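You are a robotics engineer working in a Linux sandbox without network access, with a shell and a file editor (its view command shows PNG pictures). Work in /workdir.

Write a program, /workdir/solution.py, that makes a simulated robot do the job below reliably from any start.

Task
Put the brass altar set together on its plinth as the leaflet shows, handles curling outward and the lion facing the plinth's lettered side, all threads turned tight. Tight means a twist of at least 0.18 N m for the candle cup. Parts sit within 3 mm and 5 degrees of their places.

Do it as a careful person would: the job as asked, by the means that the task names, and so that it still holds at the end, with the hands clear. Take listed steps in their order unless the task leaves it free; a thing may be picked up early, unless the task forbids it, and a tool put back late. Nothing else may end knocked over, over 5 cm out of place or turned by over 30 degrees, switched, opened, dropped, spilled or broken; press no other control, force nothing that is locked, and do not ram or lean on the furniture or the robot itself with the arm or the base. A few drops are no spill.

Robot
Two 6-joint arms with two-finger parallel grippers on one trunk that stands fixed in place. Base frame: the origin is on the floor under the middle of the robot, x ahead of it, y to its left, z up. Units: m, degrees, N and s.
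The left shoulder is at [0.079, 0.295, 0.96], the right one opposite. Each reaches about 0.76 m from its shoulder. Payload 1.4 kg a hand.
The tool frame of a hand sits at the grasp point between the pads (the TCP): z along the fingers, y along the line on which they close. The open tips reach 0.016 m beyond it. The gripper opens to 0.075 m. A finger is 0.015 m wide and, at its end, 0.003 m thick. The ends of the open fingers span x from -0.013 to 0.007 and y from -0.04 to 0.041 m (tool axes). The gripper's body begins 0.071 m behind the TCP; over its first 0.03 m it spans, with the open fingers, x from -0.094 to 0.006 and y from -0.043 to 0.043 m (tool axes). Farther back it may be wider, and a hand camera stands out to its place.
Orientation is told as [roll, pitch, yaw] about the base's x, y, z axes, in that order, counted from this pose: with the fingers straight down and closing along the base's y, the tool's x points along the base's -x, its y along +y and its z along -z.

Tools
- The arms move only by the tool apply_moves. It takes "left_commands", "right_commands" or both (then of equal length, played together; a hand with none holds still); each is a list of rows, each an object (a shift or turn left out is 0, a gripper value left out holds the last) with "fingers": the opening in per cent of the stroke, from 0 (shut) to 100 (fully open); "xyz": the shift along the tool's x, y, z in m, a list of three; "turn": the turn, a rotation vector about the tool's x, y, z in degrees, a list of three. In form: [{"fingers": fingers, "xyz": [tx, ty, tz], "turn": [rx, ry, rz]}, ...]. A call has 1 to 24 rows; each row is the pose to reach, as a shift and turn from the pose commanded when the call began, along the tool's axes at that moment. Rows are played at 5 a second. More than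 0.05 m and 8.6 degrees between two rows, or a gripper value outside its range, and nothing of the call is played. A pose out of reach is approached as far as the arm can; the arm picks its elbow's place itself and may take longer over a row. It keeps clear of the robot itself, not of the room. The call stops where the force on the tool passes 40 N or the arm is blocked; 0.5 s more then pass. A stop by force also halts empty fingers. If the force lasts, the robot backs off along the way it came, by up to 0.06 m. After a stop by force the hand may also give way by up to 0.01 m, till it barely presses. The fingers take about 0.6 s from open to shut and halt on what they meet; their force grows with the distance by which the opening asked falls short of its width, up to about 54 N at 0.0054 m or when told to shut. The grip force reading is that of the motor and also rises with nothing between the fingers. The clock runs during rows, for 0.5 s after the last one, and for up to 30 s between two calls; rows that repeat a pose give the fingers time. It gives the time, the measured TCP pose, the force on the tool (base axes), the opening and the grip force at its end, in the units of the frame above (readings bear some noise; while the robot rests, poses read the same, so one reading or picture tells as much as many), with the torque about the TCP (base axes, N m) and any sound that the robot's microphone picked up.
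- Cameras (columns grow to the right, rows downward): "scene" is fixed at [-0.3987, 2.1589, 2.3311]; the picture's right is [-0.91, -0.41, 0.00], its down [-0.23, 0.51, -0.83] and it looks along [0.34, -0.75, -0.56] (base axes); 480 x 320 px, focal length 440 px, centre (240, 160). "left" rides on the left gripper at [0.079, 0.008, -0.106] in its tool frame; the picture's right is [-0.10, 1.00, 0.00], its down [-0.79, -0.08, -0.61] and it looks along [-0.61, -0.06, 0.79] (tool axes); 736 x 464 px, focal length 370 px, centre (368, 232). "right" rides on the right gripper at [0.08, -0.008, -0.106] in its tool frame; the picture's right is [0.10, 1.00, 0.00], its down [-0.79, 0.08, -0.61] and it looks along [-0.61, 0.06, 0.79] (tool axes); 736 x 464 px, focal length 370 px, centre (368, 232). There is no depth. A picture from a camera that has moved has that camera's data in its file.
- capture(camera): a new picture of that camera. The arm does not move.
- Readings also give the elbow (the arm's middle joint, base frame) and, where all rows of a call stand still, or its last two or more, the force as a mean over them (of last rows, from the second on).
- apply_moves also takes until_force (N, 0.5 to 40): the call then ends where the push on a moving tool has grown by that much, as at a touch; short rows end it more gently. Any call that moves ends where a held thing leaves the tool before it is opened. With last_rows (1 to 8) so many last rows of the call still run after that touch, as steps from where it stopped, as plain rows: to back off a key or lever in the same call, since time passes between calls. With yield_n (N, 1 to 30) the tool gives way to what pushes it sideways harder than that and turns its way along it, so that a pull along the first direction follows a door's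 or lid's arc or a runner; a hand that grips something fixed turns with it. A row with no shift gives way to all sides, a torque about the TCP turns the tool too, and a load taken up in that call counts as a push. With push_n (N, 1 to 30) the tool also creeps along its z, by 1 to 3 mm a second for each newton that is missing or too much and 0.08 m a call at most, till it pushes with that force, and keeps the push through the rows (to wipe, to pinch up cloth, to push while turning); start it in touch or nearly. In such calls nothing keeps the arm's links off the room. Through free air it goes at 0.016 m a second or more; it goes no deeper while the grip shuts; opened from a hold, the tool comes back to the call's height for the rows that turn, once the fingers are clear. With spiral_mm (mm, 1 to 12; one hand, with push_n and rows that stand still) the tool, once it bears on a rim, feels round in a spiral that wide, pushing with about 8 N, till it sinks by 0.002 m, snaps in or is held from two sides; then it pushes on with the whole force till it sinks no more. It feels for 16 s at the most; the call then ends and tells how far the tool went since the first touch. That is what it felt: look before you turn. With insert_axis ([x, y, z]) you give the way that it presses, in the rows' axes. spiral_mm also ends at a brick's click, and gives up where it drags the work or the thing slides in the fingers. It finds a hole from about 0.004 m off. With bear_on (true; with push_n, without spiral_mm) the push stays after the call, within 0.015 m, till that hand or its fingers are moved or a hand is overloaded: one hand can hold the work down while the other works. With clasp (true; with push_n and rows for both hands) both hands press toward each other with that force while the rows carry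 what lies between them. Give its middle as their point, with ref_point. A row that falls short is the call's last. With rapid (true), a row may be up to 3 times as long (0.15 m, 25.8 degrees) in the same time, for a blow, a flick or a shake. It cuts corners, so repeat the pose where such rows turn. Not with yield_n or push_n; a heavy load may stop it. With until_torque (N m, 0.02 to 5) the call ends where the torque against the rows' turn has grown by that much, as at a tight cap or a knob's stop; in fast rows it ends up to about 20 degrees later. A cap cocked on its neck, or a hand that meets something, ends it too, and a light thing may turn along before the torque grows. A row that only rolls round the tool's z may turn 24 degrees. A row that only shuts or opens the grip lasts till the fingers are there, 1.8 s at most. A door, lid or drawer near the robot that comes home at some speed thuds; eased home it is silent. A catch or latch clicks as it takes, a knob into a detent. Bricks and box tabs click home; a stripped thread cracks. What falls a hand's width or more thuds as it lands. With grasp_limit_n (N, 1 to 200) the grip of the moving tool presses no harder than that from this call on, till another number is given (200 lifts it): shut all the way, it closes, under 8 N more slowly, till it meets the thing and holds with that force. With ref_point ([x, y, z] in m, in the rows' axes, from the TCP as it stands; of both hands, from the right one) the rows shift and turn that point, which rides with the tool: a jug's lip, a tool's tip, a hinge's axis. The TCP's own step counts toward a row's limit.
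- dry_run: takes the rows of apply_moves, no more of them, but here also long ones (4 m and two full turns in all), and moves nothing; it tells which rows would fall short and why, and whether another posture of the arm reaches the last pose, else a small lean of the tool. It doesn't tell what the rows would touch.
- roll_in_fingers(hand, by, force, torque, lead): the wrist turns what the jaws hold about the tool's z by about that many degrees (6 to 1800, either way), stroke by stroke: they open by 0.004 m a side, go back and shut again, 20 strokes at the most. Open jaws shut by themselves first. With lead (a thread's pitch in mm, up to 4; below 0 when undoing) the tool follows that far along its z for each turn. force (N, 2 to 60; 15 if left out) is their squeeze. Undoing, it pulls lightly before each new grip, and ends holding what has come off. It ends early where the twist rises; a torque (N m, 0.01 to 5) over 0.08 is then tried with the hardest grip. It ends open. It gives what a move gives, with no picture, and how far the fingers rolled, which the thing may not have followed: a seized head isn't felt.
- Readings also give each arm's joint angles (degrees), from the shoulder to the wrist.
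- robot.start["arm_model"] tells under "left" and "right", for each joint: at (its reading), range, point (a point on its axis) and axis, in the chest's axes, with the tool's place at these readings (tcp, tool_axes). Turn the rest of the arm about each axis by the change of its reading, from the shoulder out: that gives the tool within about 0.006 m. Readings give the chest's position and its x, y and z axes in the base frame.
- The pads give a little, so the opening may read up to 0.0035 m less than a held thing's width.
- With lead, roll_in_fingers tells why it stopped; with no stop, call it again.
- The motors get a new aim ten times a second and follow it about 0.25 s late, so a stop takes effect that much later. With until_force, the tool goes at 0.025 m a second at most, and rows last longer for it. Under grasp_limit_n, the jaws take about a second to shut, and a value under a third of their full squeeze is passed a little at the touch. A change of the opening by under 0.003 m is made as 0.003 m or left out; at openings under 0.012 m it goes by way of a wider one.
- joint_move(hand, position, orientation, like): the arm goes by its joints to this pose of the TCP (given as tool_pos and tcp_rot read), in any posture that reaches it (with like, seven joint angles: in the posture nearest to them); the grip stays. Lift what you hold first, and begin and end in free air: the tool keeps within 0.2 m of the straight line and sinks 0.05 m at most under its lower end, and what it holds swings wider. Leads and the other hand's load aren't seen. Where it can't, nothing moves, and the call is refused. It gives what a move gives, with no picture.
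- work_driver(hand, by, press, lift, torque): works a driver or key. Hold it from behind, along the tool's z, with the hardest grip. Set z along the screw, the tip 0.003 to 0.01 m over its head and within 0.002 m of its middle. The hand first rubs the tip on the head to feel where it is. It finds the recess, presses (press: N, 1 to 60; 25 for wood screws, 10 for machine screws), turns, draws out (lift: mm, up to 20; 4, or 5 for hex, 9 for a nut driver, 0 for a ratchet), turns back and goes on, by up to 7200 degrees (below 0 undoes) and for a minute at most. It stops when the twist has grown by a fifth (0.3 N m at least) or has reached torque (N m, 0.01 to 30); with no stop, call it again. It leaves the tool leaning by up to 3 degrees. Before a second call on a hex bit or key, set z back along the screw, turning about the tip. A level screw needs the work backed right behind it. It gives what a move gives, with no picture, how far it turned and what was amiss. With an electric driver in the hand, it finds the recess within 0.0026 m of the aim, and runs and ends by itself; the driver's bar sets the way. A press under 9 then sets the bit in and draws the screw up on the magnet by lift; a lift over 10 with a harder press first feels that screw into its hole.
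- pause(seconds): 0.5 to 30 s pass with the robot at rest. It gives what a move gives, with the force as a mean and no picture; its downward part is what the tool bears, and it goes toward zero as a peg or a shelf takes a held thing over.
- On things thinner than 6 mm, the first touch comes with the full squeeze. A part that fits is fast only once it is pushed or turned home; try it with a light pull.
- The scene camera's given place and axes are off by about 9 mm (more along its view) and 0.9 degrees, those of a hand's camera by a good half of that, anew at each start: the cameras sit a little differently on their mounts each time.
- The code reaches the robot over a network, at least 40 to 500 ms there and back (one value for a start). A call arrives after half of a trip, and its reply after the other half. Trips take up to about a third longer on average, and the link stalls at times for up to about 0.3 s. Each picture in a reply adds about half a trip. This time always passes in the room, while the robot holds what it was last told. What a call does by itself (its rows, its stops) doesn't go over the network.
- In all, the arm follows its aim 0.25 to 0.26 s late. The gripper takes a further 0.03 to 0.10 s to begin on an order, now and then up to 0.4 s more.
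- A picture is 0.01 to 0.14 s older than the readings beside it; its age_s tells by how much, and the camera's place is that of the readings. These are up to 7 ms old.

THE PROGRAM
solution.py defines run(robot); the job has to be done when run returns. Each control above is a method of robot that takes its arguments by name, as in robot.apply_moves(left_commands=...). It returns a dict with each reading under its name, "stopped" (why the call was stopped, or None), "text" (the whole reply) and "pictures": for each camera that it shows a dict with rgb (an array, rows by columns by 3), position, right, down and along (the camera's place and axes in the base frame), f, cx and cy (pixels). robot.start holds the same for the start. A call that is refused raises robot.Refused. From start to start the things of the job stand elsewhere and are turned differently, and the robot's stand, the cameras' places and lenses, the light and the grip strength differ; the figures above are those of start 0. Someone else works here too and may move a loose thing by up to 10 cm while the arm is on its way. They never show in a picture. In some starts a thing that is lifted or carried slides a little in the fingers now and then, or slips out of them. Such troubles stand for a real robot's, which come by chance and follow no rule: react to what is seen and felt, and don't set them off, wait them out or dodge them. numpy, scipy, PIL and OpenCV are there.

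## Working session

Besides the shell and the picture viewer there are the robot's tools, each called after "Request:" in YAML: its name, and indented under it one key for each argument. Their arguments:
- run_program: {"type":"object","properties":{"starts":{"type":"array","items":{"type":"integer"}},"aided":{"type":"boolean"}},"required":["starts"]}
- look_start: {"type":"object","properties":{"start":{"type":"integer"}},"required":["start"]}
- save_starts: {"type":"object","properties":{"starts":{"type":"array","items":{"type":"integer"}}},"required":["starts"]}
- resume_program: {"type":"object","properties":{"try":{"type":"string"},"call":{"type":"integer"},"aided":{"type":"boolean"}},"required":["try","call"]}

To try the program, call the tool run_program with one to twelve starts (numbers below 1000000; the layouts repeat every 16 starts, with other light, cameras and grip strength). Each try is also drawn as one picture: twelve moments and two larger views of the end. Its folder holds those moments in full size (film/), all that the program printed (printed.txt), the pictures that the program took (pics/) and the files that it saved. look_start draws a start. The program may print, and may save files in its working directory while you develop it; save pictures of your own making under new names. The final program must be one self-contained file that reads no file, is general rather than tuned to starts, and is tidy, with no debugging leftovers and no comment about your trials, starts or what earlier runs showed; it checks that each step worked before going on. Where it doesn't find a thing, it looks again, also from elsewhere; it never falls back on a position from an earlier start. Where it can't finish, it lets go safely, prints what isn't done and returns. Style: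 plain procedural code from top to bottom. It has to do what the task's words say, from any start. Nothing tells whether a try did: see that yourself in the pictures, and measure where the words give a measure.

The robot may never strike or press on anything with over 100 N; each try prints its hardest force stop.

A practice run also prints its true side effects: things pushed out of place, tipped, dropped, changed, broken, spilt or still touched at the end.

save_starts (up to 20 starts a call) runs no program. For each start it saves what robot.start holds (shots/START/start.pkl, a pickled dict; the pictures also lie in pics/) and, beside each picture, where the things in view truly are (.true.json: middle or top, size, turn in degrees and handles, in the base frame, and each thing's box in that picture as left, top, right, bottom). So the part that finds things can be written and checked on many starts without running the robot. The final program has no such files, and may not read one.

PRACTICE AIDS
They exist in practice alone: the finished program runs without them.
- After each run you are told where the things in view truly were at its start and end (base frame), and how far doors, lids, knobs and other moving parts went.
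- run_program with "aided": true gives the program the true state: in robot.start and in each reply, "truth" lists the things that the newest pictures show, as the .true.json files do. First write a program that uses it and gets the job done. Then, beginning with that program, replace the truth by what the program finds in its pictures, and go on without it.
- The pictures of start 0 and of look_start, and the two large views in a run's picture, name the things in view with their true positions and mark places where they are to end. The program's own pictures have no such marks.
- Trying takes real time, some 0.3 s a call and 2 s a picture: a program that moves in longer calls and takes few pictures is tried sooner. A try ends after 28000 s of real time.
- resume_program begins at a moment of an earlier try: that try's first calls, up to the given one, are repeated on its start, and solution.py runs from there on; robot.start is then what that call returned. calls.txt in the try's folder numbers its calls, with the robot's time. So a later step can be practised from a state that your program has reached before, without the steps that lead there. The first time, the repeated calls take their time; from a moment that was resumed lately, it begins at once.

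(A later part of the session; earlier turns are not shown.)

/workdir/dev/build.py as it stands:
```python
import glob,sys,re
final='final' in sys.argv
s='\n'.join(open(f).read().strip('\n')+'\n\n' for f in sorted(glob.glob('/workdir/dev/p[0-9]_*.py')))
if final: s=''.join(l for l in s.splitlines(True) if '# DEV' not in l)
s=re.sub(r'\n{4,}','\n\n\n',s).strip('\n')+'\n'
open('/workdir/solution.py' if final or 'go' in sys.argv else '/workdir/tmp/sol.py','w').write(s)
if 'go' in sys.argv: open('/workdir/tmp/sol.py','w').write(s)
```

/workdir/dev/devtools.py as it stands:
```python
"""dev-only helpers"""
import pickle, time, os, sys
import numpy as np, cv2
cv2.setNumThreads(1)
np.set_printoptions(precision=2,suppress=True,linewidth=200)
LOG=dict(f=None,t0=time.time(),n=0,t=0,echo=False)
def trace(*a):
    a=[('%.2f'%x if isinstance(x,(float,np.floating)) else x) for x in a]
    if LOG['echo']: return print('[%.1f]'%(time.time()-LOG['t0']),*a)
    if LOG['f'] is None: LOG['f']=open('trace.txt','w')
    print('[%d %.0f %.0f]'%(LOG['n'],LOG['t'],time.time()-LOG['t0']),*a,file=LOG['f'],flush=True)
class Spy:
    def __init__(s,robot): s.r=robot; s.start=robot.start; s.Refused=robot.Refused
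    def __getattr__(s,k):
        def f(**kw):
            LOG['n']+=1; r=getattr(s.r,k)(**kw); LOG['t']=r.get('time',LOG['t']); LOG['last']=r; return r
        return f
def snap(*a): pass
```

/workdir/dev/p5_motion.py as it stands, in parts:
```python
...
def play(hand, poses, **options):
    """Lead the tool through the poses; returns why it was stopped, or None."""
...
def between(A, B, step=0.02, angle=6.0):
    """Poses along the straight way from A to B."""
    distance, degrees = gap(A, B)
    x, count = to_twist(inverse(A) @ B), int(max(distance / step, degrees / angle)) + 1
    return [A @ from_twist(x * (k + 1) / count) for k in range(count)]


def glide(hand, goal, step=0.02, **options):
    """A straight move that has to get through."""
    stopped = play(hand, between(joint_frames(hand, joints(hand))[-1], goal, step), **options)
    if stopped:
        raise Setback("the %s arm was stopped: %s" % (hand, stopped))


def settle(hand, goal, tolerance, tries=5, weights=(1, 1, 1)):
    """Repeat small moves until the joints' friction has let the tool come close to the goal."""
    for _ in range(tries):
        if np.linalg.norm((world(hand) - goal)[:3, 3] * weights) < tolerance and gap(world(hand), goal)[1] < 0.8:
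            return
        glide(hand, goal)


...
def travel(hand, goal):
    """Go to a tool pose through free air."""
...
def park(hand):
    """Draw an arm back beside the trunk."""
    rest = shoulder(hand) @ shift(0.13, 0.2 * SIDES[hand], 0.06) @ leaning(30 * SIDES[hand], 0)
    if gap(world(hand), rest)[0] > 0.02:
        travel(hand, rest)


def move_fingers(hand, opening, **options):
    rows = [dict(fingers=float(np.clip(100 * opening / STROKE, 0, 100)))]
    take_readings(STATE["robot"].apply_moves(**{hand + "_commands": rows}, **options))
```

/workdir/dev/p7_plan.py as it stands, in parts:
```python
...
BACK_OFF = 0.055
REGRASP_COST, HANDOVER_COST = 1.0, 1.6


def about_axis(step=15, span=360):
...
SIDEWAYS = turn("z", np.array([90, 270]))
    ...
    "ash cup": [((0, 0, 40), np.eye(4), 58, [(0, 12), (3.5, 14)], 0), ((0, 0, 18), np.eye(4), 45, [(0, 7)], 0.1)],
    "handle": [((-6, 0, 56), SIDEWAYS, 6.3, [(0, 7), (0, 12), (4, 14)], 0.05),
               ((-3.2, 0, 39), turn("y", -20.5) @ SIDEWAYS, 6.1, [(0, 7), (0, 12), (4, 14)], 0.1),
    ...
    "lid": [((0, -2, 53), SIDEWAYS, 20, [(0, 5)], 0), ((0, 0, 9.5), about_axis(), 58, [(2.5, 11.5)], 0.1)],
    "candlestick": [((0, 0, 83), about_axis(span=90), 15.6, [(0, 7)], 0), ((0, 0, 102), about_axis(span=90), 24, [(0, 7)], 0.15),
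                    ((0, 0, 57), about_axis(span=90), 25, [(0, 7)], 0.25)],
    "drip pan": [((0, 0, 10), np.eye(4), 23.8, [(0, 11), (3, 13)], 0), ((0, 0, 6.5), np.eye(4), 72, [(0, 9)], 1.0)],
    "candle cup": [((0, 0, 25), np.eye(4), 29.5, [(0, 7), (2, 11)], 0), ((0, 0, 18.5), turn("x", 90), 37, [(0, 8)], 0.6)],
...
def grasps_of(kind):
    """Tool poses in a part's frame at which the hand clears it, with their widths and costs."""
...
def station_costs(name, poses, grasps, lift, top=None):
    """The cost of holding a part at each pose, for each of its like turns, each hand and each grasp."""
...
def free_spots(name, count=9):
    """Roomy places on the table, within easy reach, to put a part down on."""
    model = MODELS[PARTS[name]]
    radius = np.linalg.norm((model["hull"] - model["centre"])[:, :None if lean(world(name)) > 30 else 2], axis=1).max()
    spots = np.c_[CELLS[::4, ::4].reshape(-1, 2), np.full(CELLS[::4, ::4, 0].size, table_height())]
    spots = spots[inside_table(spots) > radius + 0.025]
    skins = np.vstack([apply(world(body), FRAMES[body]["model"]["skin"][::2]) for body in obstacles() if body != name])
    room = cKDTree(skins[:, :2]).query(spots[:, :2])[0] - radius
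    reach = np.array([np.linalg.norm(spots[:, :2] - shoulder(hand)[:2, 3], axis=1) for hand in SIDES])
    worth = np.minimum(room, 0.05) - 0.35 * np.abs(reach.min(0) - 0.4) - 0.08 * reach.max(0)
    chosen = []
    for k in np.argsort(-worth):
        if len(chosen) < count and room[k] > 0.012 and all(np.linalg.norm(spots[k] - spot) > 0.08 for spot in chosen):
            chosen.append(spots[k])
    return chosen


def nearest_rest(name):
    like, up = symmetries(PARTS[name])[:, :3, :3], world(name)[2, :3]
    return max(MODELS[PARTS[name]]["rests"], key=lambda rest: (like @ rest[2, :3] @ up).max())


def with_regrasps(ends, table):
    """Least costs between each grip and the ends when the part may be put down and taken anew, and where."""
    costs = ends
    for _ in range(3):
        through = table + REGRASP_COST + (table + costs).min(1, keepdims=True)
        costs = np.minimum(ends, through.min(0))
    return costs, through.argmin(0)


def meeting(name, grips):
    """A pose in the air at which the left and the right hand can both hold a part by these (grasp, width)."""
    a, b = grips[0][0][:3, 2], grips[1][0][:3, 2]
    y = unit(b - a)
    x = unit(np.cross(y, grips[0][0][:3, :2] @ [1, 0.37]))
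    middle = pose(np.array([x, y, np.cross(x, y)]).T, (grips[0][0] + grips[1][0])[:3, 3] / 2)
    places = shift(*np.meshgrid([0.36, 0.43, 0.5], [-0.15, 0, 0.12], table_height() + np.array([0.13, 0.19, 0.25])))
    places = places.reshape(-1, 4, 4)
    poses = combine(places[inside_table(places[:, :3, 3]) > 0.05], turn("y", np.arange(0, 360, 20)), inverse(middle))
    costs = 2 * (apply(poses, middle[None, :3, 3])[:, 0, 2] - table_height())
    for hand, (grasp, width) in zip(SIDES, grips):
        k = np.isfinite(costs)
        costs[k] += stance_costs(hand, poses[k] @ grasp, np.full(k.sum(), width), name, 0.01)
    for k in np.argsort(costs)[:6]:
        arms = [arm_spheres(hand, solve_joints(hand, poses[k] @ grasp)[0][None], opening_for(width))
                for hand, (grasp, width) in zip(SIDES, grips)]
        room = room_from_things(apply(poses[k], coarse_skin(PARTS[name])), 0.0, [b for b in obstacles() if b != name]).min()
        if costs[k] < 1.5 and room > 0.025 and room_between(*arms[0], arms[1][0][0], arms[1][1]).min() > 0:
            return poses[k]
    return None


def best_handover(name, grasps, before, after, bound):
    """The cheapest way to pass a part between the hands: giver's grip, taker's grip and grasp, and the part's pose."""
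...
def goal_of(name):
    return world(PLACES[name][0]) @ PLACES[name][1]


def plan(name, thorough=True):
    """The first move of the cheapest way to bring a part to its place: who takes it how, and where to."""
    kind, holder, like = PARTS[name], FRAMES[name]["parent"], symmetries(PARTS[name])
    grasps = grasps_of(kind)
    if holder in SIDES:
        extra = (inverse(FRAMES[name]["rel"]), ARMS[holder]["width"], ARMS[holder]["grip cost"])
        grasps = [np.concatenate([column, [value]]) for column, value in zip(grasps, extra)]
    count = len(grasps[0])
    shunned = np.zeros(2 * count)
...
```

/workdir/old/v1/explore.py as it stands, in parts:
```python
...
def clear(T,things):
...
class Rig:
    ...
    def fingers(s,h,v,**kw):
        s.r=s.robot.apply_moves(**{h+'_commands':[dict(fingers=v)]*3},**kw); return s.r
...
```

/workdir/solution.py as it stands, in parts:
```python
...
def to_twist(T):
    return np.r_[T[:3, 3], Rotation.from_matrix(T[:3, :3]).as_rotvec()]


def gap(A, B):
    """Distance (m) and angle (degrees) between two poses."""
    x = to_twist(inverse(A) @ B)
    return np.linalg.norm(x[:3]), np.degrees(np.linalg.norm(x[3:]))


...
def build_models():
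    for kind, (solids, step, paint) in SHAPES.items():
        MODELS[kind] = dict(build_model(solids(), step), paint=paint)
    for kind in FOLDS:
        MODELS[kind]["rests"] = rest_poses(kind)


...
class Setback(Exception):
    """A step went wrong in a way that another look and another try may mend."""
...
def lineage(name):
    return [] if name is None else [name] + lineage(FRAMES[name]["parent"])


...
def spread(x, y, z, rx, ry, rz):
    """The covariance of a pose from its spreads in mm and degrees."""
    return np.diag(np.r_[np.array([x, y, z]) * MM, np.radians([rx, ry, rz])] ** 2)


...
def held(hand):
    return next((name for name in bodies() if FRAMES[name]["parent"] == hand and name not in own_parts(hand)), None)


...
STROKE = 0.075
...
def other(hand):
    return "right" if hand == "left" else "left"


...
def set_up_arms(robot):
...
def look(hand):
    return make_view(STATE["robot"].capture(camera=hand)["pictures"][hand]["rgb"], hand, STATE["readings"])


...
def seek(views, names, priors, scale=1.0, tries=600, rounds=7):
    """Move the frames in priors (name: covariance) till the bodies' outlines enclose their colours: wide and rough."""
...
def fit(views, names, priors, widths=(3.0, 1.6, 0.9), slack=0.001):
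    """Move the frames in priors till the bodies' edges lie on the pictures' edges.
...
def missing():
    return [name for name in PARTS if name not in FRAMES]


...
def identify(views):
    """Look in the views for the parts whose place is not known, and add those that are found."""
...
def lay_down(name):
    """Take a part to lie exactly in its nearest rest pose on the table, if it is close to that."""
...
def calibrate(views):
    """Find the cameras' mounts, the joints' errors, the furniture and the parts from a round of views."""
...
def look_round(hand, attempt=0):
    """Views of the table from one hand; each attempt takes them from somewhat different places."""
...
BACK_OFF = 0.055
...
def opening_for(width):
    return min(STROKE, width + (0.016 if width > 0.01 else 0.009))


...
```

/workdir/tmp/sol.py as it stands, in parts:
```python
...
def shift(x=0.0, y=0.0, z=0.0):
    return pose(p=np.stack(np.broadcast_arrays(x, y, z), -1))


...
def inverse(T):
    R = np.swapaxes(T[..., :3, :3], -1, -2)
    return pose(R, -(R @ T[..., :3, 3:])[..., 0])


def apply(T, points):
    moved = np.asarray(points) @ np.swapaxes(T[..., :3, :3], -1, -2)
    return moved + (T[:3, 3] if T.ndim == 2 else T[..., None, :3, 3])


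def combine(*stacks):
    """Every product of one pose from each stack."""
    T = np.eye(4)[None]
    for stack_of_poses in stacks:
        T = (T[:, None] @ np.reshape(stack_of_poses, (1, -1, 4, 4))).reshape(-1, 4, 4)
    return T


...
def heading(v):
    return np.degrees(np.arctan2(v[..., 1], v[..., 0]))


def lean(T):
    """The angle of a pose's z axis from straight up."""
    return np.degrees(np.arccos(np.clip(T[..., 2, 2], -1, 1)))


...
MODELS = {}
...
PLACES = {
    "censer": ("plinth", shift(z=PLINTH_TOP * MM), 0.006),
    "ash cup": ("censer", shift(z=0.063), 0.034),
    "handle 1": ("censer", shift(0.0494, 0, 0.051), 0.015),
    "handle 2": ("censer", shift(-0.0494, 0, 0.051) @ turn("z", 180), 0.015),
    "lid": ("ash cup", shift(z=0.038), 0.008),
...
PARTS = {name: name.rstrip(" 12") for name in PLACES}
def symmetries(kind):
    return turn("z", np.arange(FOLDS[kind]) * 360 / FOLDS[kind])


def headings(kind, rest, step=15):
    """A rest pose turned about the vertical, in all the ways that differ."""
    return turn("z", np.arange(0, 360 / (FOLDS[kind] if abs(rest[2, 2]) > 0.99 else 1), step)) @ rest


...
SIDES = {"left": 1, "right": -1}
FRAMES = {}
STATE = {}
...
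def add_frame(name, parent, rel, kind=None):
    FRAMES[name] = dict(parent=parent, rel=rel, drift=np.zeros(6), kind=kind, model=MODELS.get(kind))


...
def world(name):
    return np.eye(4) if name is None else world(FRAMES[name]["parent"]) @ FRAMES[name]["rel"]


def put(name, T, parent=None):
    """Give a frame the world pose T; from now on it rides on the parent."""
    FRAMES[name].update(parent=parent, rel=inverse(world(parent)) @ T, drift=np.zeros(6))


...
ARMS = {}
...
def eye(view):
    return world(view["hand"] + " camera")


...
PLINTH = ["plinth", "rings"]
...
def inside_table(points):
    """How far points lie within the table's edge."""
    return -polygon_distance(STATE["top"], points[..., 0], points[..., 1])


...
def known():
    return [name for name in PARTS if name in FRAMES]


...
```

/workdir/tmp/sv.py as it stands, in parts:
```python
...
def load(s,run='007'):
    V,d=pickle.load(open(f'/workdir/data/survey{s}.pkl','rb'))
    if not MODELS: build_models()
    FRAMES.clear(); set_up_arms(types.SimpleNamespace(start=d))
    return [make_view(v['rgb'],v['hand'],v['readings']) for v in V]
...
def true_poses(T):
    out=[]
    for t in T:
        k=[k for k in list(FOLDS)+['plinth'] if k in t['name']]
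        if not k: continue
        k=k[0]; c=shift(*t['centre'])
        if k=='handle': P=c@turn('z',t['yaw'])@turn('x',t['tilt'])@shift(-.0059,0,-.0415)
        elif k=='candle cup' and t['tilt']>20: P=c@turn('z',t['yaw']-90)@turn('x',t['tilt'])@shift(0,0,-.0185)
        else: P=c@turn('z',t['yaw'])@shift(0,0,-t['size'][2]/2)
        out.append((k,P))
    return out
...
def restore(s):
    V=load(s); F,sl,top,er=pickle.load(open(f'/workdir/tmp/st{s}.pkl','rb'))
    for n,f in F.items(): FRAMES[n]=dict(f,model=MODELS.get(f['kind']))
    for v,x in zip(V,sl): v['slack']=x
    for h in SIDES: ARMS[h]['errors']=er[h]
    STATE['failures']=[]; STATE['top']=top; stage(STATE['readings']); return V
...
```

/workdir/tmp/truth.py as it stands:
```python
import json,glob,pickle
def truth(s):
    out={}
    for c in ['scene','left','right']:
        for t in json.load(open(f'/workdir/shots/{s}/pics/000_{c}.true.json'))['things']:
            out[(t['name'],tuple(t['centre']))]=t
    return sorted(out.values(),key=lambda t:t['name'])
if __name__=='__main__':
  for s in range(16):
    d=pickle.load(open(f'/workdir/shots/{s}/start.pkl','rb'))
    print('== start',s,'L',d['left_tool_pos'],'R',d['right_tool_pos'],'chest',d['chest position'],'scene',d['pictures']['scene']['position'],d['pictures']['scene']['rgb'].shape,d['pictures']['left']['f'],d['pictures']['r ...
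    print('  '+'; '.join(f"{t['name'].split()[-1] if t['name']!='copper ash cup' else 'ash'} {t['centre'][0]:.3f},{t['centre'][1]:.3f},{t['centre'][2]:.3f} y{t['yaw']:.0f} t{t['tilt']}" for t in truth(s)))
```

```bash
cd /workdir; python3 - <<'E'
p='dev/p7_plan.py'; s=open(p).read()
a=s.index('def with_regrasps(ends, table):'); b=s.index('def meeting(name, grips):')
s=s[:a]+'''def with_regrasps(ends, table):
    """Least costs between each grip and the ends by way of putting the part down and taking it anew, and where."""
    costs = ends
    for _ in range(3):
        through = table + REGRASP_COST + (table + costs).min(1, keepdims=True)
        costs = np.minimum(ends, through.min(0))
    return through.min(0), through.argmin(0)


'''+s[b:]
a=s.index('def plan(name, thorough=True):')
s=s[:a]+'''def taking_costs(name):
    """The cost of each grip on a part as it lies; grips that have failed cost more."""
    costs = station_costs(name, world(name)[None], grasps_of(PARTS[name]), 0.025)[0]
    tools = grasps_of(PARTS[name])[0]
    for failed, hand, grasp in STATE["failures"]:
        near = (np.abs(tools - grasp)[:, :3, 3].max(1) < 0.012) & (np.abs(tools - grasp)[:, :3, :3].max((1, 2)) < 0.4)
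        costs = costs + 0.4 * (failed == name) * np.concatenate([near & (side == hand) for side in SIDES])
    return costs


def plan(name, start=None):
    """The first move of the cheapest way to bring a part to its place: who takes it how, and where to.

    With start, the costs of taking it, the first move only sets it down at a better spot."""
    kind, holder, like, aside = PARTS[name], FRAMES[name]["parent"], symmetries(PARTS[name]), start is not None
    grasps = grasps_of(kind)
    if holder in SIDES:
        extra = (inverse(FRAMES[name]["rel"]), ARMS[holder]["width"], 0.0)
        grasps = [np.concatenate([column, [value]]) for column, value in zip(grasps, extra)]
        start = np.full((1, 2 * len(grasps[0])), np.inf)
        start[0, len(grasps[0]) * (1 + (holder == "right")) - 1] = 0
    elif not aside:
        start = taking_costs(name)
    count = len(grasps[0])
    goal = station_costs(name, goal_of(name)[None], grasps, PLACES[name][2] + 0.02)[0]
    goal = goal + np.tile(0.3 * np.abs(lean(grasps[0]) - BEST_LEAN.get(kind, 145)) / 45, 2)
    ends, handover, through = goal.min(0), None, np.full(2 * count, np.inf)
    if aside or (start.min(0) + ends).min() > REGRASP_COST + 0.4:
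        rests = [rest for rest in MODELS[kind]["rests"] if lean(rest) < 1 and kind != "handle" or rest is nearest_rest(name)]
        poses = [combine(shift(*np.transpose(free_spots(name))), headings(kind, rest, 20)) for rest in rests]
        stations = np.concatenate([station_costs(name, some, grasps, 0.025) for some in poses])
        poses, table = np.concatenate(poses), stations.min(1)
        through, spot = with_regrasps(ends, table)
        before, after = np.minimum(start.min(0), with_regrasps(start.min(0), table)[0]), np.minimum(ends, through)
        handover = best_handover(name, grasps, before, after, (start.min(0) + (through if aside else after)).min())
        if handover:
            ends = np.where(np.arange(2 * count) == handover[0], HANDOVER_COST + after[handover[1]], np.inf)
            through, spot = with_regrasps(ends, table)
    ends = ends + (np.inf if aside else 0)
    total = start.min(0) + np.minimum(ends, through)
    n = total.argmin()
    turned = like[start[:, n].argmin()]
    move = dict(cost=total[n], grip=grip_of(grasps, n, turned))
    if through[n] < ends[n]:
        return dict(move, to="table", pose=poses[spot[n]] @ like[stations[spot[n], :, n].argmin()] @ inverse(turned))
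    if handover:
        taker = dict(grip_of(grasps, handover[1], turned), grasp=turned @ handover[2])
        return dict(move, to="other hand", pose=handover[3] @ inverse(turned), taker=taker)
    return dict(move, to="place", pose=goal_of(name) @ like[goal[:, n].argmin()] @ inverse(turned))


def grip_of(grasps, n, turned):
    side, k = divmod(n, len(grasps[0]))
    return dict(hand=list(SIDES)[side], grasp=turned @ grasps[0][k], width=grasps[1][k], listed=grasps[0][k])


def plan_ahead(name, earlier):
    """A move that fetches a part which the earlier parts, once in place, would put out of reach; or None."""
    if apply(inverse(world("plinth")), world(name)[:3, 3])[1] < -0.06:
        return None
    now, poses = taking_costs(name), {}
    for part in PLACES:
        parent, rel, _ = PLACES[part]
        poses[part] = world(part) if seated(part) else poses.get(parent, world("plinth")) @ rel
    for part in earlier:
        add_frame("planned " + part, None, poses[part], PARTS[part])
    move = plan(name, now) if taking_costs(name).min() > now.min() + 0.7 else None
    for part in earlier:
        del FRAMES["planned " + part]
    return move if move and np.isfinite(move["cost"]) else None


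def seated(name):
    return name in FRAMES and FRAMES[name]["parent"] == PLACES[name][0]


def pair_off():
    """Of two like loose parts, the one farther along the plinth's x goes to the place on that side."""
    for first in [name for name in PARTS if name.endswith("1")]:
        second = first[:-1] + "2"
        if all(name in FRAMES and FRAMES[name]["parent"] == "table" for name in (first, second)):
            if (inverse(world("plinth")) @ (world(first) - world(second)))[0, 3] < 0:
                FRAMES[first], FRAMES[second] = FRAMES[second], FRAMES[first]
'''
s=s.replace('''REGRASP_COST, HANDOVER_COST = 1.0, 1.6
''','''REGRASP_COST, HANDOVER_COST = 1.0, 1.6
BEST_LEAN = {"candle cup": 165}
''')
s=s.replace('''    spots = spots[inside_table(spots) > radius + 0.025]''','''    spots = spots[(inside_table(spots) > radius + 0.025) & (np.abs(spots[:, 1]) < 0.52)]''')
s=s.replace('''[((-6, 0, 56), SIDEWAYS, 6.3, [(0, 7), (0, 12), (4, 14)], 0.05),''','''[((-6.3, 0, 52), SIDEWAYS, 6.3, [(0, 7), (0, 12), (4, 14)], 0.05),''')
open(p,'w').write(s)
E
cat > tmp/t4.py <<'E'
from sv import *
def desc(n,m):
    g=m['grip']; a=180-lean(world(n)@g['grasp']); b=180-lean(m['pose']@g['grasp'])
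    return ' %s%.1f w%.0f %.0f>%s%.0f'%(g['hand'][0].upper(),m['cost'],g['width']*1e3,a,m['to'][0],b)
for s in map(int,sys.argv[1:]):
    restore(s); out=[]; t0=time.time(); pair_off(); L=list(PARTS)
    for i,n in enumerate(L):
        for j in range(i+1,len(L)):
            m=plan_ahead(L[j],L[i:j])
            if m: out.append('FETCH '+L[j]+desc(L[j],m)); put(L[j],m['pose'],'table')
        o=n+':'
        for it in range(5):
            m=plan(n)
            if not np.isfinite(m['cost']): o+=' FAIL'; break
            o+=desc(n,m)
            if m['to']=='place': break
            if m['to']=='table': put(n,m['pose'],'table')
            else:
                k=m['taker']; put(n,world(k['hand'])@inverse(k['grasp']),k['hand']); ARMS[k['hand']].update({'width':k['width']})
        put(n,goal_of(n)@(shift(z=0.008) if 'candle cup' in n else np.eye(4)),PLACES[n][0]); out.append(o)
    print(s,round(time.time()-t0),'|'.join(out).replace('candlestick ','st').replace('candle cup ','cup').replace('drip pan ','pan').replace('handle ','h'),flush=True)
E
(python3 tmp/t4.py 0 1 2 3 > tmp/o1.txt 2>&1 &  sleep 2; python3 tmp/t4.py 4 5 6 7 > tmp/o2.txt 2>&1; wait); cat tmp/o1.txt tmp/o2.txt
```

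```text
0 22 censer: L0.0 w57 39>p40|ash cup: L0.2 w58 40>p40|h1: L2.8 w6 10>o58 R0.2 w11 2>p62|h2: L3.6 w6 40>t40 R2.0 w11 1>p90|lid: L0.0 w20 30>p30|st1: R0.4 w24 40>p40|st2: L0.5 w24 60>p60|pan1: L0.3 w24 41>p40|pan2: L0.3 w24 31>p30|cup1: FAIL|cup2: L0.3 w30 39>p40
1 42 censer: L1.1 w57 70>t70 L0.1 w57 50>p50|ash cup: L0.2 w58 40>p40|h1: L3.0 w6 40>o70 R0.4 w11 3>p90|h2: L5.4 w6 50>t50 R3.4 w6 20>o82 L0.3 w11 5>p62|lid: L1.1 w20 10>t10 L0.1 w20 30>p30|st1: R0.4 w24 50>p50|st2: L0.7 w24 71>p70|pan1: L0.3 w24 41>p40|pan2: L0.3 w24 31>p30|cup1: L1.4 w30 31>t31 R0.3 w30 29>p50|cup2: L1.5 w30 32>t31 L0.4 w30 29>p50
2 12 censer: L0.0 w57 40>p40|ash cup: L0.4 w58 40>p40|h1: R2.2 w6 20>o39 L0.1 w15 8>p50|h2: R2.0 w7 30>o57 L0.1 w14 8>p40|lid: L0.0 w20 40>p40|st1: R0.4 w24 50>p50|st2: L0.5 w24 60>p60|pan1: R0.3 w24 31>p30|pan2: R0.5 w24 50>p50|cup1: R0.4 w30 29>p50|cup2: L0.7 w30 21>p60
3 42 FETCH cup2 L1.5 w30 30>t29|censer: L0.0 w57 39>p40|ash cup: L0.2 w58 40>p40|h1: FAIL|h2: L3.9 w6 20>t20 L2.3 w11 19>p80|lid: L0.0 w20 30>p30|st1: R0.3 w24 40>p40|st2: R1.1 w24 80>p80|pan1: R0.3 w24 41>p40|pan2: L0.3 w24 31>p30|cup1: R1.5 w30 31>t31 L0.4 w30 29>p50|cup2: L0.4 w30 49>p30
4 10 censer: L0.3 w57 40>p40|ash cup: L0.2 w58 30>p30|h1: R2.5 w6 30>o56 L0.3 w15 1>p40|h2: R1.9 w11 1>p90|lid: L0.4 w20 20>p20|st1: R0.3 w24 40>p40|st2: L0.4 w24 50>p50|pan1: R0.3 w24 41>p40|pan2: R2.1 w24 50>t50 L0.3 w24 30>p30|cup1: R0.3 w30 39>p40|cup2: L0.3 w30 39>p40
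5 26 censer: L0.0 w57 40>p40|ash cup: L0.2 w58 40>p40|h1: FAIL|h2: R2.1 w7 30>o57 L0.2 w14 3>p40|lid: L0.1 w20 30>p30|st1: R0.5 w24 60>p60|st2: L0.5 w24 60>p60|pan1: R0.3 w24 41>p40|pan2: R1.5 w24 1>t0 L0.3 w24 30>p30|cup1: R0.3 w30 39>p40|cup2: R1.2 w30 50>t30 L0.1 w30 20>p20
6 20 censer: L1.2 w57 60>p60|ash cup: L0.2 w58 40>p40|h1: L2.2 w7 20>o42 R0.3 w14 3>p70|h2: L3.6 w6 30>t30 R2.0 w11 1>p90|lid: L1.1 w20 0>t0 L0.0 w20 30>p30|st1: R0.3 w24 40>p40|st2: L0.8 w24 80>p80|pan1: R0.3 w24 41>p40|pan2: L0.3 w24 41>p40|cup1: L0.7 w30 40>p40|cup2: L1.1 w30 39>p40
7 9 censer: L0.1 w57 40>p40|ash cup: L0.2 w58 40>p40|h1: L2.1 w7 10>o43 R0.2 w14 5>p60|h2: L2.1 w11 19>p80|lid: L0.1 w20 41>p40|st1: R0.3 w24 40>p40|st2: L0.6 w24 70>p70|pan1: R0.3 w24 41>p40|pan2: L0.3 w24 41>p40|cup1: R0.5 w30 14>p70|cup2: L0.5 w30 9>p70
```

```bash
cd /workdir; cat > tmp/t3.py <<'E'
from sv import *
for s in range(16):
    V=restore(s); pair_off()
    for n in list(PARTS)[:2]: put(n,goal_of(n),PLACES[n][0])
    o='%2d %s %4.0f'%(s,world('plinth')[:2,3],heading(world('plinth')[:,0]))
    for n in ('handle 1','handle 2'):
        g=grasps_of('handle'); goal=station_costs(n,goal_of(n)[None],g,0.035)[0,0].reshape(2,-1)
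        o+=' || '
        for w in np.unique(g[1]):
            for k,h in enumerate('LR'):
                c=np.where(g[1]==w,goal[k],np.inf)
                if np.isfinite(c.min()): o+=' %s%.0f:%d,%.1f,%.0f'%(h,w*1e3,np.isfinite(c).sum(),c.min(),180-lean(g[0][c.argmin()]))
    print(o)
E
python3 tmp/t3.py
```

```text
 0 [0.57 0.17]  -87 ||  R6:1,1.2,90 R6:1,0.8,90 L11:15,0.8,80 R11:52,0.7,90 L14:2,0.5,50 R14:1,0.1,80 L15:5,0.3,70 R15:2,0.3,80 ||  L11:10,0.8,71 R11:8,0.7,90 L14:1,1.2,30
 1 [0.57 0.19]  -91 ||  R6:1,0.8,90 L11:18,0.8,80 R11:58,0.7,90 R14:2,0.0,80 R15:2,0.2,80 ||  L11:18,0.8,76 R11:3,0.7,90
 2 [0.51 0.05]  -87 ||  R6:1,2.2,90 R6:1,1.8,90 L11:15,0.8,90 R11:22,0.8,67 L14:5,0.2,40 R14:20,0.0,50 L15:4,0.2,50 R15:10,0.2,60 ||  L11:10,0.8,67 R11:27,0.7,90 L14:31,0.0,50 R14:2,0.4,50 L15:14,0.2,50 R15:2,0.2,60
 3 [0.51 0.15]  -90 ||  R6:1,0.8,90 L11:10,0.8,85 R11:50,0.7,90 L14:9,0.2,30 R14:7,0.0,60 L15:9,0.2,60 R15:5,0.2,60 ||  L11:9,0.8,71 R11:15,0.7,90 L14:28,0.1,30 L15:7,0.9,30 R15:1,0.3,70
 4 [0.52 0.1 ]  -90 ||  L11:16,0.8,85 R11:25,0.8,64 L14:7,0.2,40 R14:4,0.0,50 L15:9,0.2,60 R15:2,0.2,60 ||  L11:11,0.8,67 R11:23,0.7,90 L14:28,0.1,40 R14:1,1.7,60 L15:9,0.5,40 R15:2,0.2,70
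 5 [0.53 0.1 ]  -89 ||  R6:1,1.3,90 R6:1,0.9,90 L11:19,0.8,85 R11:40,0.8,90 L14:5,0.2,40 R14:10,0.0,60 L15:8,0.2,60 R15:6,0.2,60 ||  L11:11,0.8,67 R11:23,0.7,90 L14:27,0.1,40 L15:8,0.5,50 R15:1,0.2,70
 6 [0.56 0.14]  -91 ||  R6:1,1.3,90 R6:1,0.8,90 L11:18,0.8,90 R11:53,0.7,90 L14:3,0.6,50 R14:5,0.0,70 L15:5,0.3,70 R15:4,0.2,70 ||  L11:10,0.8,71 R11:13,0.7,90 L14:1,1.4,30
 7 [0.61 0.06] -105 ||  L11:25,0.7,90 R11:36,0.7,90 R14:7,0.0,60 R15:5,0.2,60 ||  R6:1,1.4,90 R6:1,0.9,90 L11:25,0.7,90 R11:11,0.7,90
 8 [0.43 0.22]  -97 ||  R6:2,2.7,50 R7:2,1.9,40 L11:5,0.8,67 R11:25,0.8,61 L14:23,0.1,20 R14:9,0.0,80 L15:18,0.3,30 R15:6,0.2,60 ||  L11:6,0.8,76 R11:1,1.8,90 L14:30,0.1,0 R14:1,1.6,60 L15:18,0.3,10 R15:2,0.2,70
 9 [0.48 0.06]  -89 ||  R6:1,2.2,90 L11:17,0.8,90 R11:11,0.8,64 L14:7,0.1,30 R14:12,0.0,50 L15:5,0.2,50 R15:9,0.2,50 ||  L11:10,0.8,67 R11:24,0.7,90 L14:32,0.0,50 R14:3,0.3,50 L15:14,0.2,50 R15:3,0.2,60
10 [0.5  0.14]  -91 ||  R6:1,1.3,90 R6:1,0.9,90 L11:6,0.8,85 R11:36,0.8,64 L14:9,0.1,30 R14:8,0.0,60 L15:11,0.2,60 R15:5,0.2,60 ||  L11:9,0.8,67 R11:17,0.7,90 L14:28,0.1,30 R14:1,1.7,60 L15:9,0.6,30 R15:1,0.2,70
11 [0.47 0.19]  -84 ||  R6:1,1.3,90 R6:1,0.8,90 L11:6,0.8,85 R11:44,0.7,90 L14:17,0.1,20 R14:7,0.0,60 L15:14,0.2,50 R15:5,0.2,60 ||  L11:7,0.8,67 R11:10,0.7,90 L14:36,0.0,20 L15:17,0.3,30 R15:1,0.3,70
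12 [0.47 0.07]  -92 ||  L11:7,0.9,85 R11:15,0.8,64 L14:8,0.1,30 R14:13,0.0,50 L15:9,0.2,50 R15:7,0.2,50 ||  L11:10,0.8,64 R11:17,0.8,90 L14:32,0.0,50 R14:3,0.2,40 L15:16,0.2,50 R15:3,0.2,60
13 [0.57 0.1 ]  -92 ||  L11:27,0.7,90 R11:33,0.8,67 L14:1,1.8,60 R14:5,0.0,70 L15:3,0.3,70 R15:4,0.2,70 ||  L11:22,0.8,71 R11:19,0.7,90
14 [0.51 0.2 ]  -90 ||  L11:9,0.8,80 R11:55,0.7,90 L14:9,0.3,40 R14:5,0.0,70 L15:9,0.4,40 R15:4,0.2,70 ||  L11:8,0.8,71 R11:7,0.7,90 L14:18,0.3,10
15 [0.49 0.14]  -89 ||  L11:8,0.8,85 R11:34,0.8,64 L14:11,0.1,30 R14:8,0.0,60 L15:11,0.2,50 R15:5,0.2,60 ||  L11:7,0.8,67 R11:21,0.7,90 L14:35,0.1,30 R14:1,1.7,60 L15:14,0.3,40 R15:2,0.2,70
```

```bash
cd /workdir; cat > dev/p8_skills.py <<'E'
# ---------------------------------------------------------------- watching the work

NEARBY = np.eye(6) * np.radians(0.45) ** 2
IN_HAND = spread(2.5, 2.5, 2.5, 3, 3, 3)


def looseness(name):
    """How far a thing may be from where it is thought to be."""
    parent = FRAMES[name]["parent"]
    if parent in SIDES:
        return IN_HAND
    return spread(3, 3, 0.5, 0.6, 0.6, 2.5) if parent == "table" else spread(0.7, 0.7, 0.5, 0.4, 0.4, 1.5)


def forget(name):
    trace("forget", name)  # DEV
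    for part in [part for part in known() if name in lineage(part)]:
        del FRAMES[part]


def observe(views, focus, wide=False):
    """Correct the looking arms and the things in sight by fresh views. Returns what fit does."""
    centre = world(focus)[:3, 3]
    names = [name for name in known() if np.linalg.norm(world(name)[:3, 3] - centre) < 0.2
             and (name == focus or lineage(name)[-1] == "table")]
    arms = {view["hand"]: NEARBY for view in views}
    if wide:
        ground = [name for name in names if lineage(name)[-1] == "table"] + PLINTH
        seek(views, ground, arms, 0.7, 300, 5)
        seek(views, [focus], {focus: looseness(focus)}, 1.5, 300, 6)
    free = {**arms, **{name: looseness(name) for name in names}}
    found = fit(views, names + PLINTH, free, (4.0, 2.5, 1.6, 0.9) if wide else (2.5, 1.6, 0.9))
    trace("  see", " ".join("%s %.2f/%d" % (n, f[0], f[1]) for n, f in found.items() if f[1]), *[np.degrees(FRAMES[h]["drift"]) for h in arms], FRAMES[focus]["drift"] * [1e3, 1e3, 1e3, 57, 57, 57])  # DEV
    snap(views, focus, globals())  # DEV
    return found


def amiss(result, least=40):
    """Whether a fit had enough of a thing in view to tell that it is not there."""
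    return result[0] < 0.45 and result[1] > least


def find_again(views, name):
    """Search fresh views for a loose part that is not where it was."""
    forget(name)
    identify(views)
    raise Setback("the %s has moved" % name)


# ---------------------------------------------------------------- taking and releasing


def holds(hand):
    return -0.005 < ARMS[hand]["opening"] - ARMS[hand]["width"] + 0.001 < 0.004


def take(name, grip):
    """Grip a part, from the table or from the other hand."""
    hand, grasp, giver = grip["hand"], grip["grasp"], FRAMES[name]["parent"]
    if giver not in SIDES:
        park(other(hand))
    move_fingers(hand, opening_for(grip["width"]))
    travel(hand, world(name) @ grasp @ shift(z=-BACK_OFF))
    for back in (BACK_OFF, 0.024):
        settle(hand, world(name) @ grasp @ shift(z=-back), 0.004)
        views = [look(hand)]
        before = world(name)
        found = observe(views, name, wide=back == BACK_OFF)
        if amiss(found[name], 10) and giver not in SIDES:
            find_again(views, name)
        if gap(before, world(name))[0] > 0.008:
            raise Setback("the %s is not quite where it was" % name)
    for back in (0.018, 0.006):
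        settle(hand, world(name) @ grasp @ shift(z=-back), 0.0012, 3, until_force=10)
    settle(hand, world(name) @ grasp, 0.001, 3, until_force=8)
    trace("grasp error", to_twist(inverse(world(name) @ grasp) @ world(hand)) * [1e3, 1e3, 1e3, 57, 57, 57])  # DEV
    ARMS[hand]["width"] = grip["width"]
    move_fingers(hand, 0, grasp_limit_n=200)
    trace("closed", 1e3 * ARMS[hand]["opening"], 1e3 * grip["width"], STATE["reply"][hand + "_grasp_force"])  # DEV
    if not holds(hand):
        STATE["failures"].append((name, hand, grip["listed"]))
        move_fingers(hand, opening_for(grip["width"]))
        withdraw(hand)
        raise Setback("the fingers did not close on the %s" % name)
    T = world(name)
    put(name, shift(*(inverse(world(hand)) @ T @ grasp)[1, 3] * -world(hand)[:3, 1]) @ T, hand)
    if giver in SIDES:
        move_fingers(giver, opening_for(ARMS[giver]["width"]))
        withdraw(giver)
    else:
        glide(hand, shift(z=0.025) @ world(hand), 0.008)
    check_held(hand, name)


def check_held(hand, name):
    """See how a part sits in the fingers."""
    found = observe([look(hand)], name, wide=True)
    if not holds(hand):
        raise Setback("the %s has left the fingers" % name)
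    if amiss(found[name], 10):
        raise Setback("the %s has shifted in the fingers" % name)
    put(name, world(name), hand)


def withdraw(hand):
    start = world(hand)
    glide(hand, start @ shift(z=-0.016), 0.006)
    glide(hand, start @ shift(z=-BACK_OFF))


def release(hand, name, parent):
    """Open the fingers, draw back, and see where the part has come to rest."""
    put(name, world(name), parent)
    move_fingers(hand, opening_for(ARMS[hand]["width"]))
    withdraw(hand)
    return observe([look(hand)], name, wide=True)


# ---------------------------------------------------------------- setting down and seating


def tool_for(name, T):
    return T @ inverse(FRAMES[name]["rel"])


def lower(hand, name, T, beyond, force):
    """Lower a held part toward a pose and somewhat beyond, till it meets something. Returns the height left."""
    play(hand, between(world(hand), tool_for(name, shift(z=-beyond) @ T), 0.003), until_force=force)
    trace("lowered", (world(name) - T)[:3, 3] * 1e3, STATE["reply"][hand + "_ft_force"])  # DEV
    return world(name)[2, 3] - T[2, 3]


def set_down(hand, name, T):
    """Put a held part on the table."""
    travel(hand, tool_for(name, shift(z=0.02) @ T))
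    check_held(hand, name)
    settle(hand, tool_for(name, shift(z=0.007) @ T), 0.003)
    lower(hand, name, T, 0.008, 5)
    views = release(hand, name, "table")
    lay_down(name)


def seat(hand, name, T):
    """Lower a held part into its place."""
    parent, _, depth = PLACES[name]
    rel = inverse(world(parent)) @ T

    def aim(height):
        return shift(z=height) @ world(parent) @ rel
    park(other(hand))
    travel(hand, tool_for(name, aim(depth + 0.02)))
    check_held(hand, name)
    for height in (0.011, 0.004):
        settle(hand, tool_for(name, aim(depth + height)), 0.0015, 3)
        observe([look(hand)], name)
    for height in (0.003, 0.0025, 0.002, 0.0015, 0.001, 0.001, 0.001):
        glide(hand, tool_for(name, aim(depth + height)))
        error = (world(name) - aim(depth))[:3, 3]
        trace("  hover", error * 1e3, gap(world(name), aim(0))[1])  # DEV
        if np.hypot(*error[:2]) < 0.0005 and error[2] < 0.004:
            break
    if PARTS[name] == "candle cup":
        return screw_on(hand, name, aim)
    left = lower(hand, name, aim(0), 0.005, 6)
    observe([look(hand)], name)
    trace("seated?", (world(name) - aim(0))[:3, 3] * 1e3, gap(world(name), aim(0))[1])  # DEV
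    release(hand, name, parent)
    like = world(name) @ symmetries(PARTS[name])
    put(name, max(like, key=lambda T: np.sum(T[:3, :3] * goal_of(name)[:3, :3])), parent)
    trace("PLACED", name, to_twist(inverse(goal_of(name)) @ world(name)) * [1e3, 1e3, 1e3, 57, 57, 57])  # DEV


def screw_on(hand, name, aim):
    checkpoint("cup", globals())  # DEV
    raise SystemExit
E
cat > dev/p9_run.py <<'E'
# ---------------------------------------------------------------- the job


def carry_out(name, move):
    """Take a part and carry it as far as one planned move goes."""
    hand = move["grip"]["hand"]
    trace("MOVE", name, hand, move["to"], move["cost"], 1e3 * move["grip"]["width"], 180 - lean(world(name) @ move["grip"]["grasp"]), 180 - lean(move["pose"] @ move["grip"]["grasp"]))  # DEV
    if not np.isfinite(move["cost"]):
        raise Setback("no grip brings the %s to its place" % name)
    if held(hand) != name:
        take(name, move["grip"])
    if move["to"] == "table":
        set_down(hand, name, move["pose"])
    elif move["to"] == "other hand":
        park(other(hand))
        travel(hand, tool_for(name, move["pose"]))
        check_held(hand, name)
        take(name, move["taker"])
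    else:
        seat(hand, name, move["pose"])


def run(robot):
    build_models()
    robot = Spy(robot)  # DEV
    if not resumed(robot, globals()):  # DEV
        set_up_arms(robot)
        STATE["failures"] = []
        for hand in SIDES:
            move_fingers(hand, STROKE)
        calibrate(look_round("left") + look_round("right"))
        pair_off()
    for name in PARTS:
        tries = 0
        while not seated(name):
            checkpoint(name, globals())  # DEV
            try:
                carry_out(name, plan(name))
            except Setback as setback:
                trace("SETBACK", setback)  # DEV
                tries += 1
                if tries > 1 or missing():
                    return print(setback)
E
cat > dev/p0_dev.py <<'E'
import os; os.environ['OPENBLAS_NUM_THREADS']='1'  # DEV
import sys; sys.path.insert(0,'/workdir/dev')  # DEV
from devtools import trace, Spy, snap, checkpoint, resumed  # DEV
E
python3 - <<'E'
p='/workdir/dev/devtools.py'; s=open(p).read()
s=s.replace("def snap(*a): pass\n",'''def snap(views,focus,G):
    """overlay pictures, upright"""
    if LOG['echo']: return
    os.makedirs('snaps',exist_ok=True); c0=time.process_time()
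    for k,v in enumerate(G['each'](views)):
        im=v['rgb'][:,:,::-1].copy()
        for n in G['known']()+G['PLINTH']:
            l=G['outline'](v,n,4)
            if l:
                for u,o in zip(l['u'],l['outer']): cv2.circle(im,tuple(np.int32(u*16)),12,(255,255,0) if o else (255,0,255),-1,cv2.LINE_AA,4)
        im=im[::-1,::-1].copy(); cv2.putText(im,'%d %s'%(LOG['n'],focus),(5,455),0,0.7,(0,0,255),2)
        cv2.imwrite('snaps/%04d%s.jpg'%(LOG['n'],'abcdefghijklmnop'[k]),im)
def checkpoint(tag,G):
    if LOG['echo']: return
    os.makedirs('ck',exist_ok=True)
    F={n:{k:x for k,x in f.items() if k!='model'} for n,f in G['FRAMES'].items()}
    S={k:x for k,x in G['STATE'].items() if k not in('robot','reply')}
    pickle.dump((F,G['ARMS'],S,LOG['n']),open('ck/%04d.pkl'%LOG['n'],'wb')); trace('CK',tag)
def load_ck(path,G):
    F,A,S,n=pickle.load(open(path,'rb')); G['FRAMES'].clear()
    for k,f in F.items(): G['FRAMES'][k]=dict(f,model=G['MODELS'].get(f['kind']))
    G['ARMS'].update(A); G['STATE'].update(S); LOG['n']=n
def resumed(robot,G):
    if not robot.start['time']>0.5: return False
    load_ck(open('/workdir/tmp/resume.txt').read().strip(),G); G['STATE']['robot']=robot; G['take_readings'](robot.start); return True
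''')
open(p,'w').write(s)
p='/workdir/dev/p5_motion.py'; s=open(p).read()
s=s.replace('''def settle(hand, goal, tolerance, tries=5, weights=(1, 1, 1)):''','''def settle(hand, goal, tolerance, tries=5, **options):''')
s=s.replace('''        if np.linalg.norm((world(hand) - goal)[:3, 3] * weights) < tolerance and gap(world(hand), goal)[1] < 0.8:
            return
        glide(hand, goal)''','''        distance, degrees = gap(world(hand), goal)
        if distance < tolerance and degrees < 1.0:
            return
        glide(hand, goal, 0.01, **options)''')
open(p,'w').write(s)
E
cat > tmp/sh.py <<'E'
# montage of snaps: sh.py RUNPREFIX first last [cols scale]
import sys,glob,cv2,numpy as np,os
d=sorted(glob.glob('/workdir/runs/%s*'%sys.argv[1]))[0]
fs=sorted(glob.glob(d+'/snaps/*.jpg'))
sel=[]
for a in sys.argv[2].split(','):
    lo,hi=(a.split('-')*2)[:2]; sel+=[f for f in fs if int(lo)<=int(os.path.basename(f)[:4])<=int(hi)]
cols=int(sys.argv[3]) if len(sys.argv)>3 else 3; sc=float(sys.argv[4]) if len(sys.argv)>4 else 0.6
ims=[cv2.resize(cv2.imread(f),None,fx=sc,fy=sc,interpolation=cv2.INTER_AREA if sc<1 else cv2.INTER_CUBIC) for f in sel]
while len(ims)%cols: ims.append(np.zeros_like(ims[0]))
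cv2.imwrite('/workdir/tmp/m.png',np.vstack([np.hstack(ims[r:r+cols]) for r in range(0,len(ims),cols)])); print(len(sel))
E
python3 dev/build.py go; python3 -c "import ast;ast.parse(open('solution.py').read())"
```

```text
(no output)
```

Request:
run_program:
  starts: [2]

```text
start 2: the program ran to its end; ended at 114 s after 67 calls; force stops 0; side effects: none; picture: runs/009_start2/film.png
truly, at the start (base frame, m): wooden plinth middle [0.528, 0.021, 0.757], turned -90.0 degrees; brass censer middle [0.597, 0.304, 0.788], turned -102.0 degrees; copper ash cup middle [0.698, 0.071, 0.763], turned 158.0 degrees; lion lid middle [0.486, 0.383, 0.771], turned -107.0 degrees; curled handle middle [0.368, 0.083, 0.747], turned 157.0 degrees; brass candlestick middle [0.662, -0.047, 0.806], turned 53.0 degrees; drip pan middle [0.579, -0.316, 0.748], turned -99.0 degrees; curled handle middle [0.402, -0.097, 0.747], turned -102.0 degrees; brass candlestick middle [0.723, -0.246, 0.806], turned -12.0 degrees; drip pan middle [0.469, -0.306, 0.748], turned -19.0 degrees; candle cup middle [0.465, 0.241, 0.755], turned 86.0 degrees; candle cup middle [0.476, -0.206, 0.755], turned 34.0 degrees
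truly, at the end (base frame, m): wooden plinth middle [0.528, 0.021, 0.757], turned -90.0 degrees; brass censer middle [0.529, 0.02, 0.815], turned -91.0 degrees; copper ash cup middle [0.698, 0.071, 0.763], turned 158.0 degrees; curled handle middle [0.368, 0.083, 0.747], turned 157.0 degrees; brass candlestick middle [0.662, -0.047, 0.806], turned 53.0 degrees; drip pan middle [0.579, -0.316, 0.748], turned -99.0 degrees; curled handle middle [0.402, -0.097, 0.747], turned -102.0 degrees; brass candlestick middle [0.723, -0.246, 0.806], turned -12.0 degrees; drip pan middle [0.469, -0.306, 0.748], turned -19.0 degrees; candle cup middle [0.465, 0.241, 0.755], turned 86.0 degrees; candle cup middle [0.476, -0.206, 0.755], turned 34.0 degrees; leaflet middle [0.881, 0.09, 0.873], turned -99.0 degrees
the ash cup has moved
```

```bash
cd /workdir; sed -n '/CK censer/,$p' runs/009_start2/trace.txt | cut -c1-220; python3 tmp/sh.py 009 0-100 3 0.6
```

```text
[28 36 73] CK censer
[28 36 73] MOVE censer left place 0.03 57.00 39.81 40.00
[33 75 102]   see censer 0.92/268 plinth 0.93/92 rings 0.92/63 [-0.15  0.58 -0.61  0.03  0.2  -0.12] [-0.27 -0.55 -0.18  0.27 -0.1   0.32]
[35 77 104]   see censer 0.80/357 plinth 0.92/87 rings 0.82/30 [-0.22  0.47 -0.58  0.12  0.18 -0.24] [-0.04 -0.13  0.11  0.21 -0.57  0.36]
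[41 84 110] grasp error [-0.68 -0.34  0.56  0.19 -0.08  0.08]
[42 85 112] closed 54.60 57.00 59.90
[44 87 115]   see censer 0.70/363 plinth 0.93/84 rings 0.78/15 [-0.26  0.45 -0.29  0.15  0.42 -0.4 ] [ 0.09 -0.    0.1  -0.11 -0.01 -0.1 ]
[46 91 122]   see censer 0.67/327 ash cup 0.94/59 candlestick 2 0.80/12 plinth 0.98/136 rings 0.62/5 [-0.05  0.85 -0.24  0.05 -0.27 -0.34] [-0.1  -0.    0.24  0.01 -0.02  0.09]
[50 95 128]   see censer 0.68/324 ash cup 0.86/48 candlestick 2 0.83/20 plinth 0.82/194 rings 0.53/12 [-0.24  1.04 -0.39  0.21 -0.17 -0.4 ] [ 0.15  0.01 -0.05  0.04  0.13  0.  ]
[53 98 132]   see censer 0.63/332 ash cup 0.54/60 candlestick 2 0.86/18 plinth 0.83/192 rings 0.59/14 [-0.28  0.93 -0.33  0.14 -0.13 -0.33] [ 0.01 -0.02  0.02  0.07  0.01  0.04]
[54 99 134]   hover [-0.12 -0.15  3.68] 0.11
[55 101 137] stopped stopped in row 5 (left hand): the force on the tool changed by as much as was asked; the commanded pose now li
[55 101 137] lowered [-0.51  0.04 -1.87] [-0.1, 0.4, 0.5]
[56 101 138]   see censer 0.58/318 ash cup 0.59/76 candlestick 2 0.70/40 plinth 0.97/218 rings 0.54/32 [-0.27  0.92 -0.6   0.17 -0.13 -0.51] [ 0.27  0.04 -0.26  0.04  0.21  0.04]
[56 101 138] seated? [ 0.7  -0.57 -0.18] 0.12
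[60 106 143]   see censer 0.77/260 ash cup 0.82/84 candlestick 2 0.74/54 plinth 0.96/167 rings 0.71/11 [-0.36  0.72 -0.27  0.07 -0.17 -0.44] [-0.11 -0.13  0.11  0.16  0.1  -0.06]
[60 106 143] PLACED censer [ 0.49  0.54 -0.07  0.1   0.05 -0.16]
[60 106 143] CK ash cup
[60 106 143] MOVE ash cup left place 0.34 58.00 39.81 40.04
[65 112 150]   see ash cup 0.69/167 candlestick 2 0.84/291 [-0.26  0.19  0.3   0.17 -0.05 -0.06] [ 0.35 -0.54  0.15 -0.13 -0.05  0.44]
[67 114 152]   see ash cup 0.43/182 candlestick 2 0.84/279 [-0.22 -0.09  0.45  0.22  0.35 -0.49] [ 5.91 -2.52 -0.56  0.87  1.41 -0.24]
[67 114 152] forget ash cup
[67 114 152]   try ash cup 0.49 180.00 [0.68 0.11] 0.36 178 0.33
[67 114 152] SETBACK the ash cup has moved
10
```

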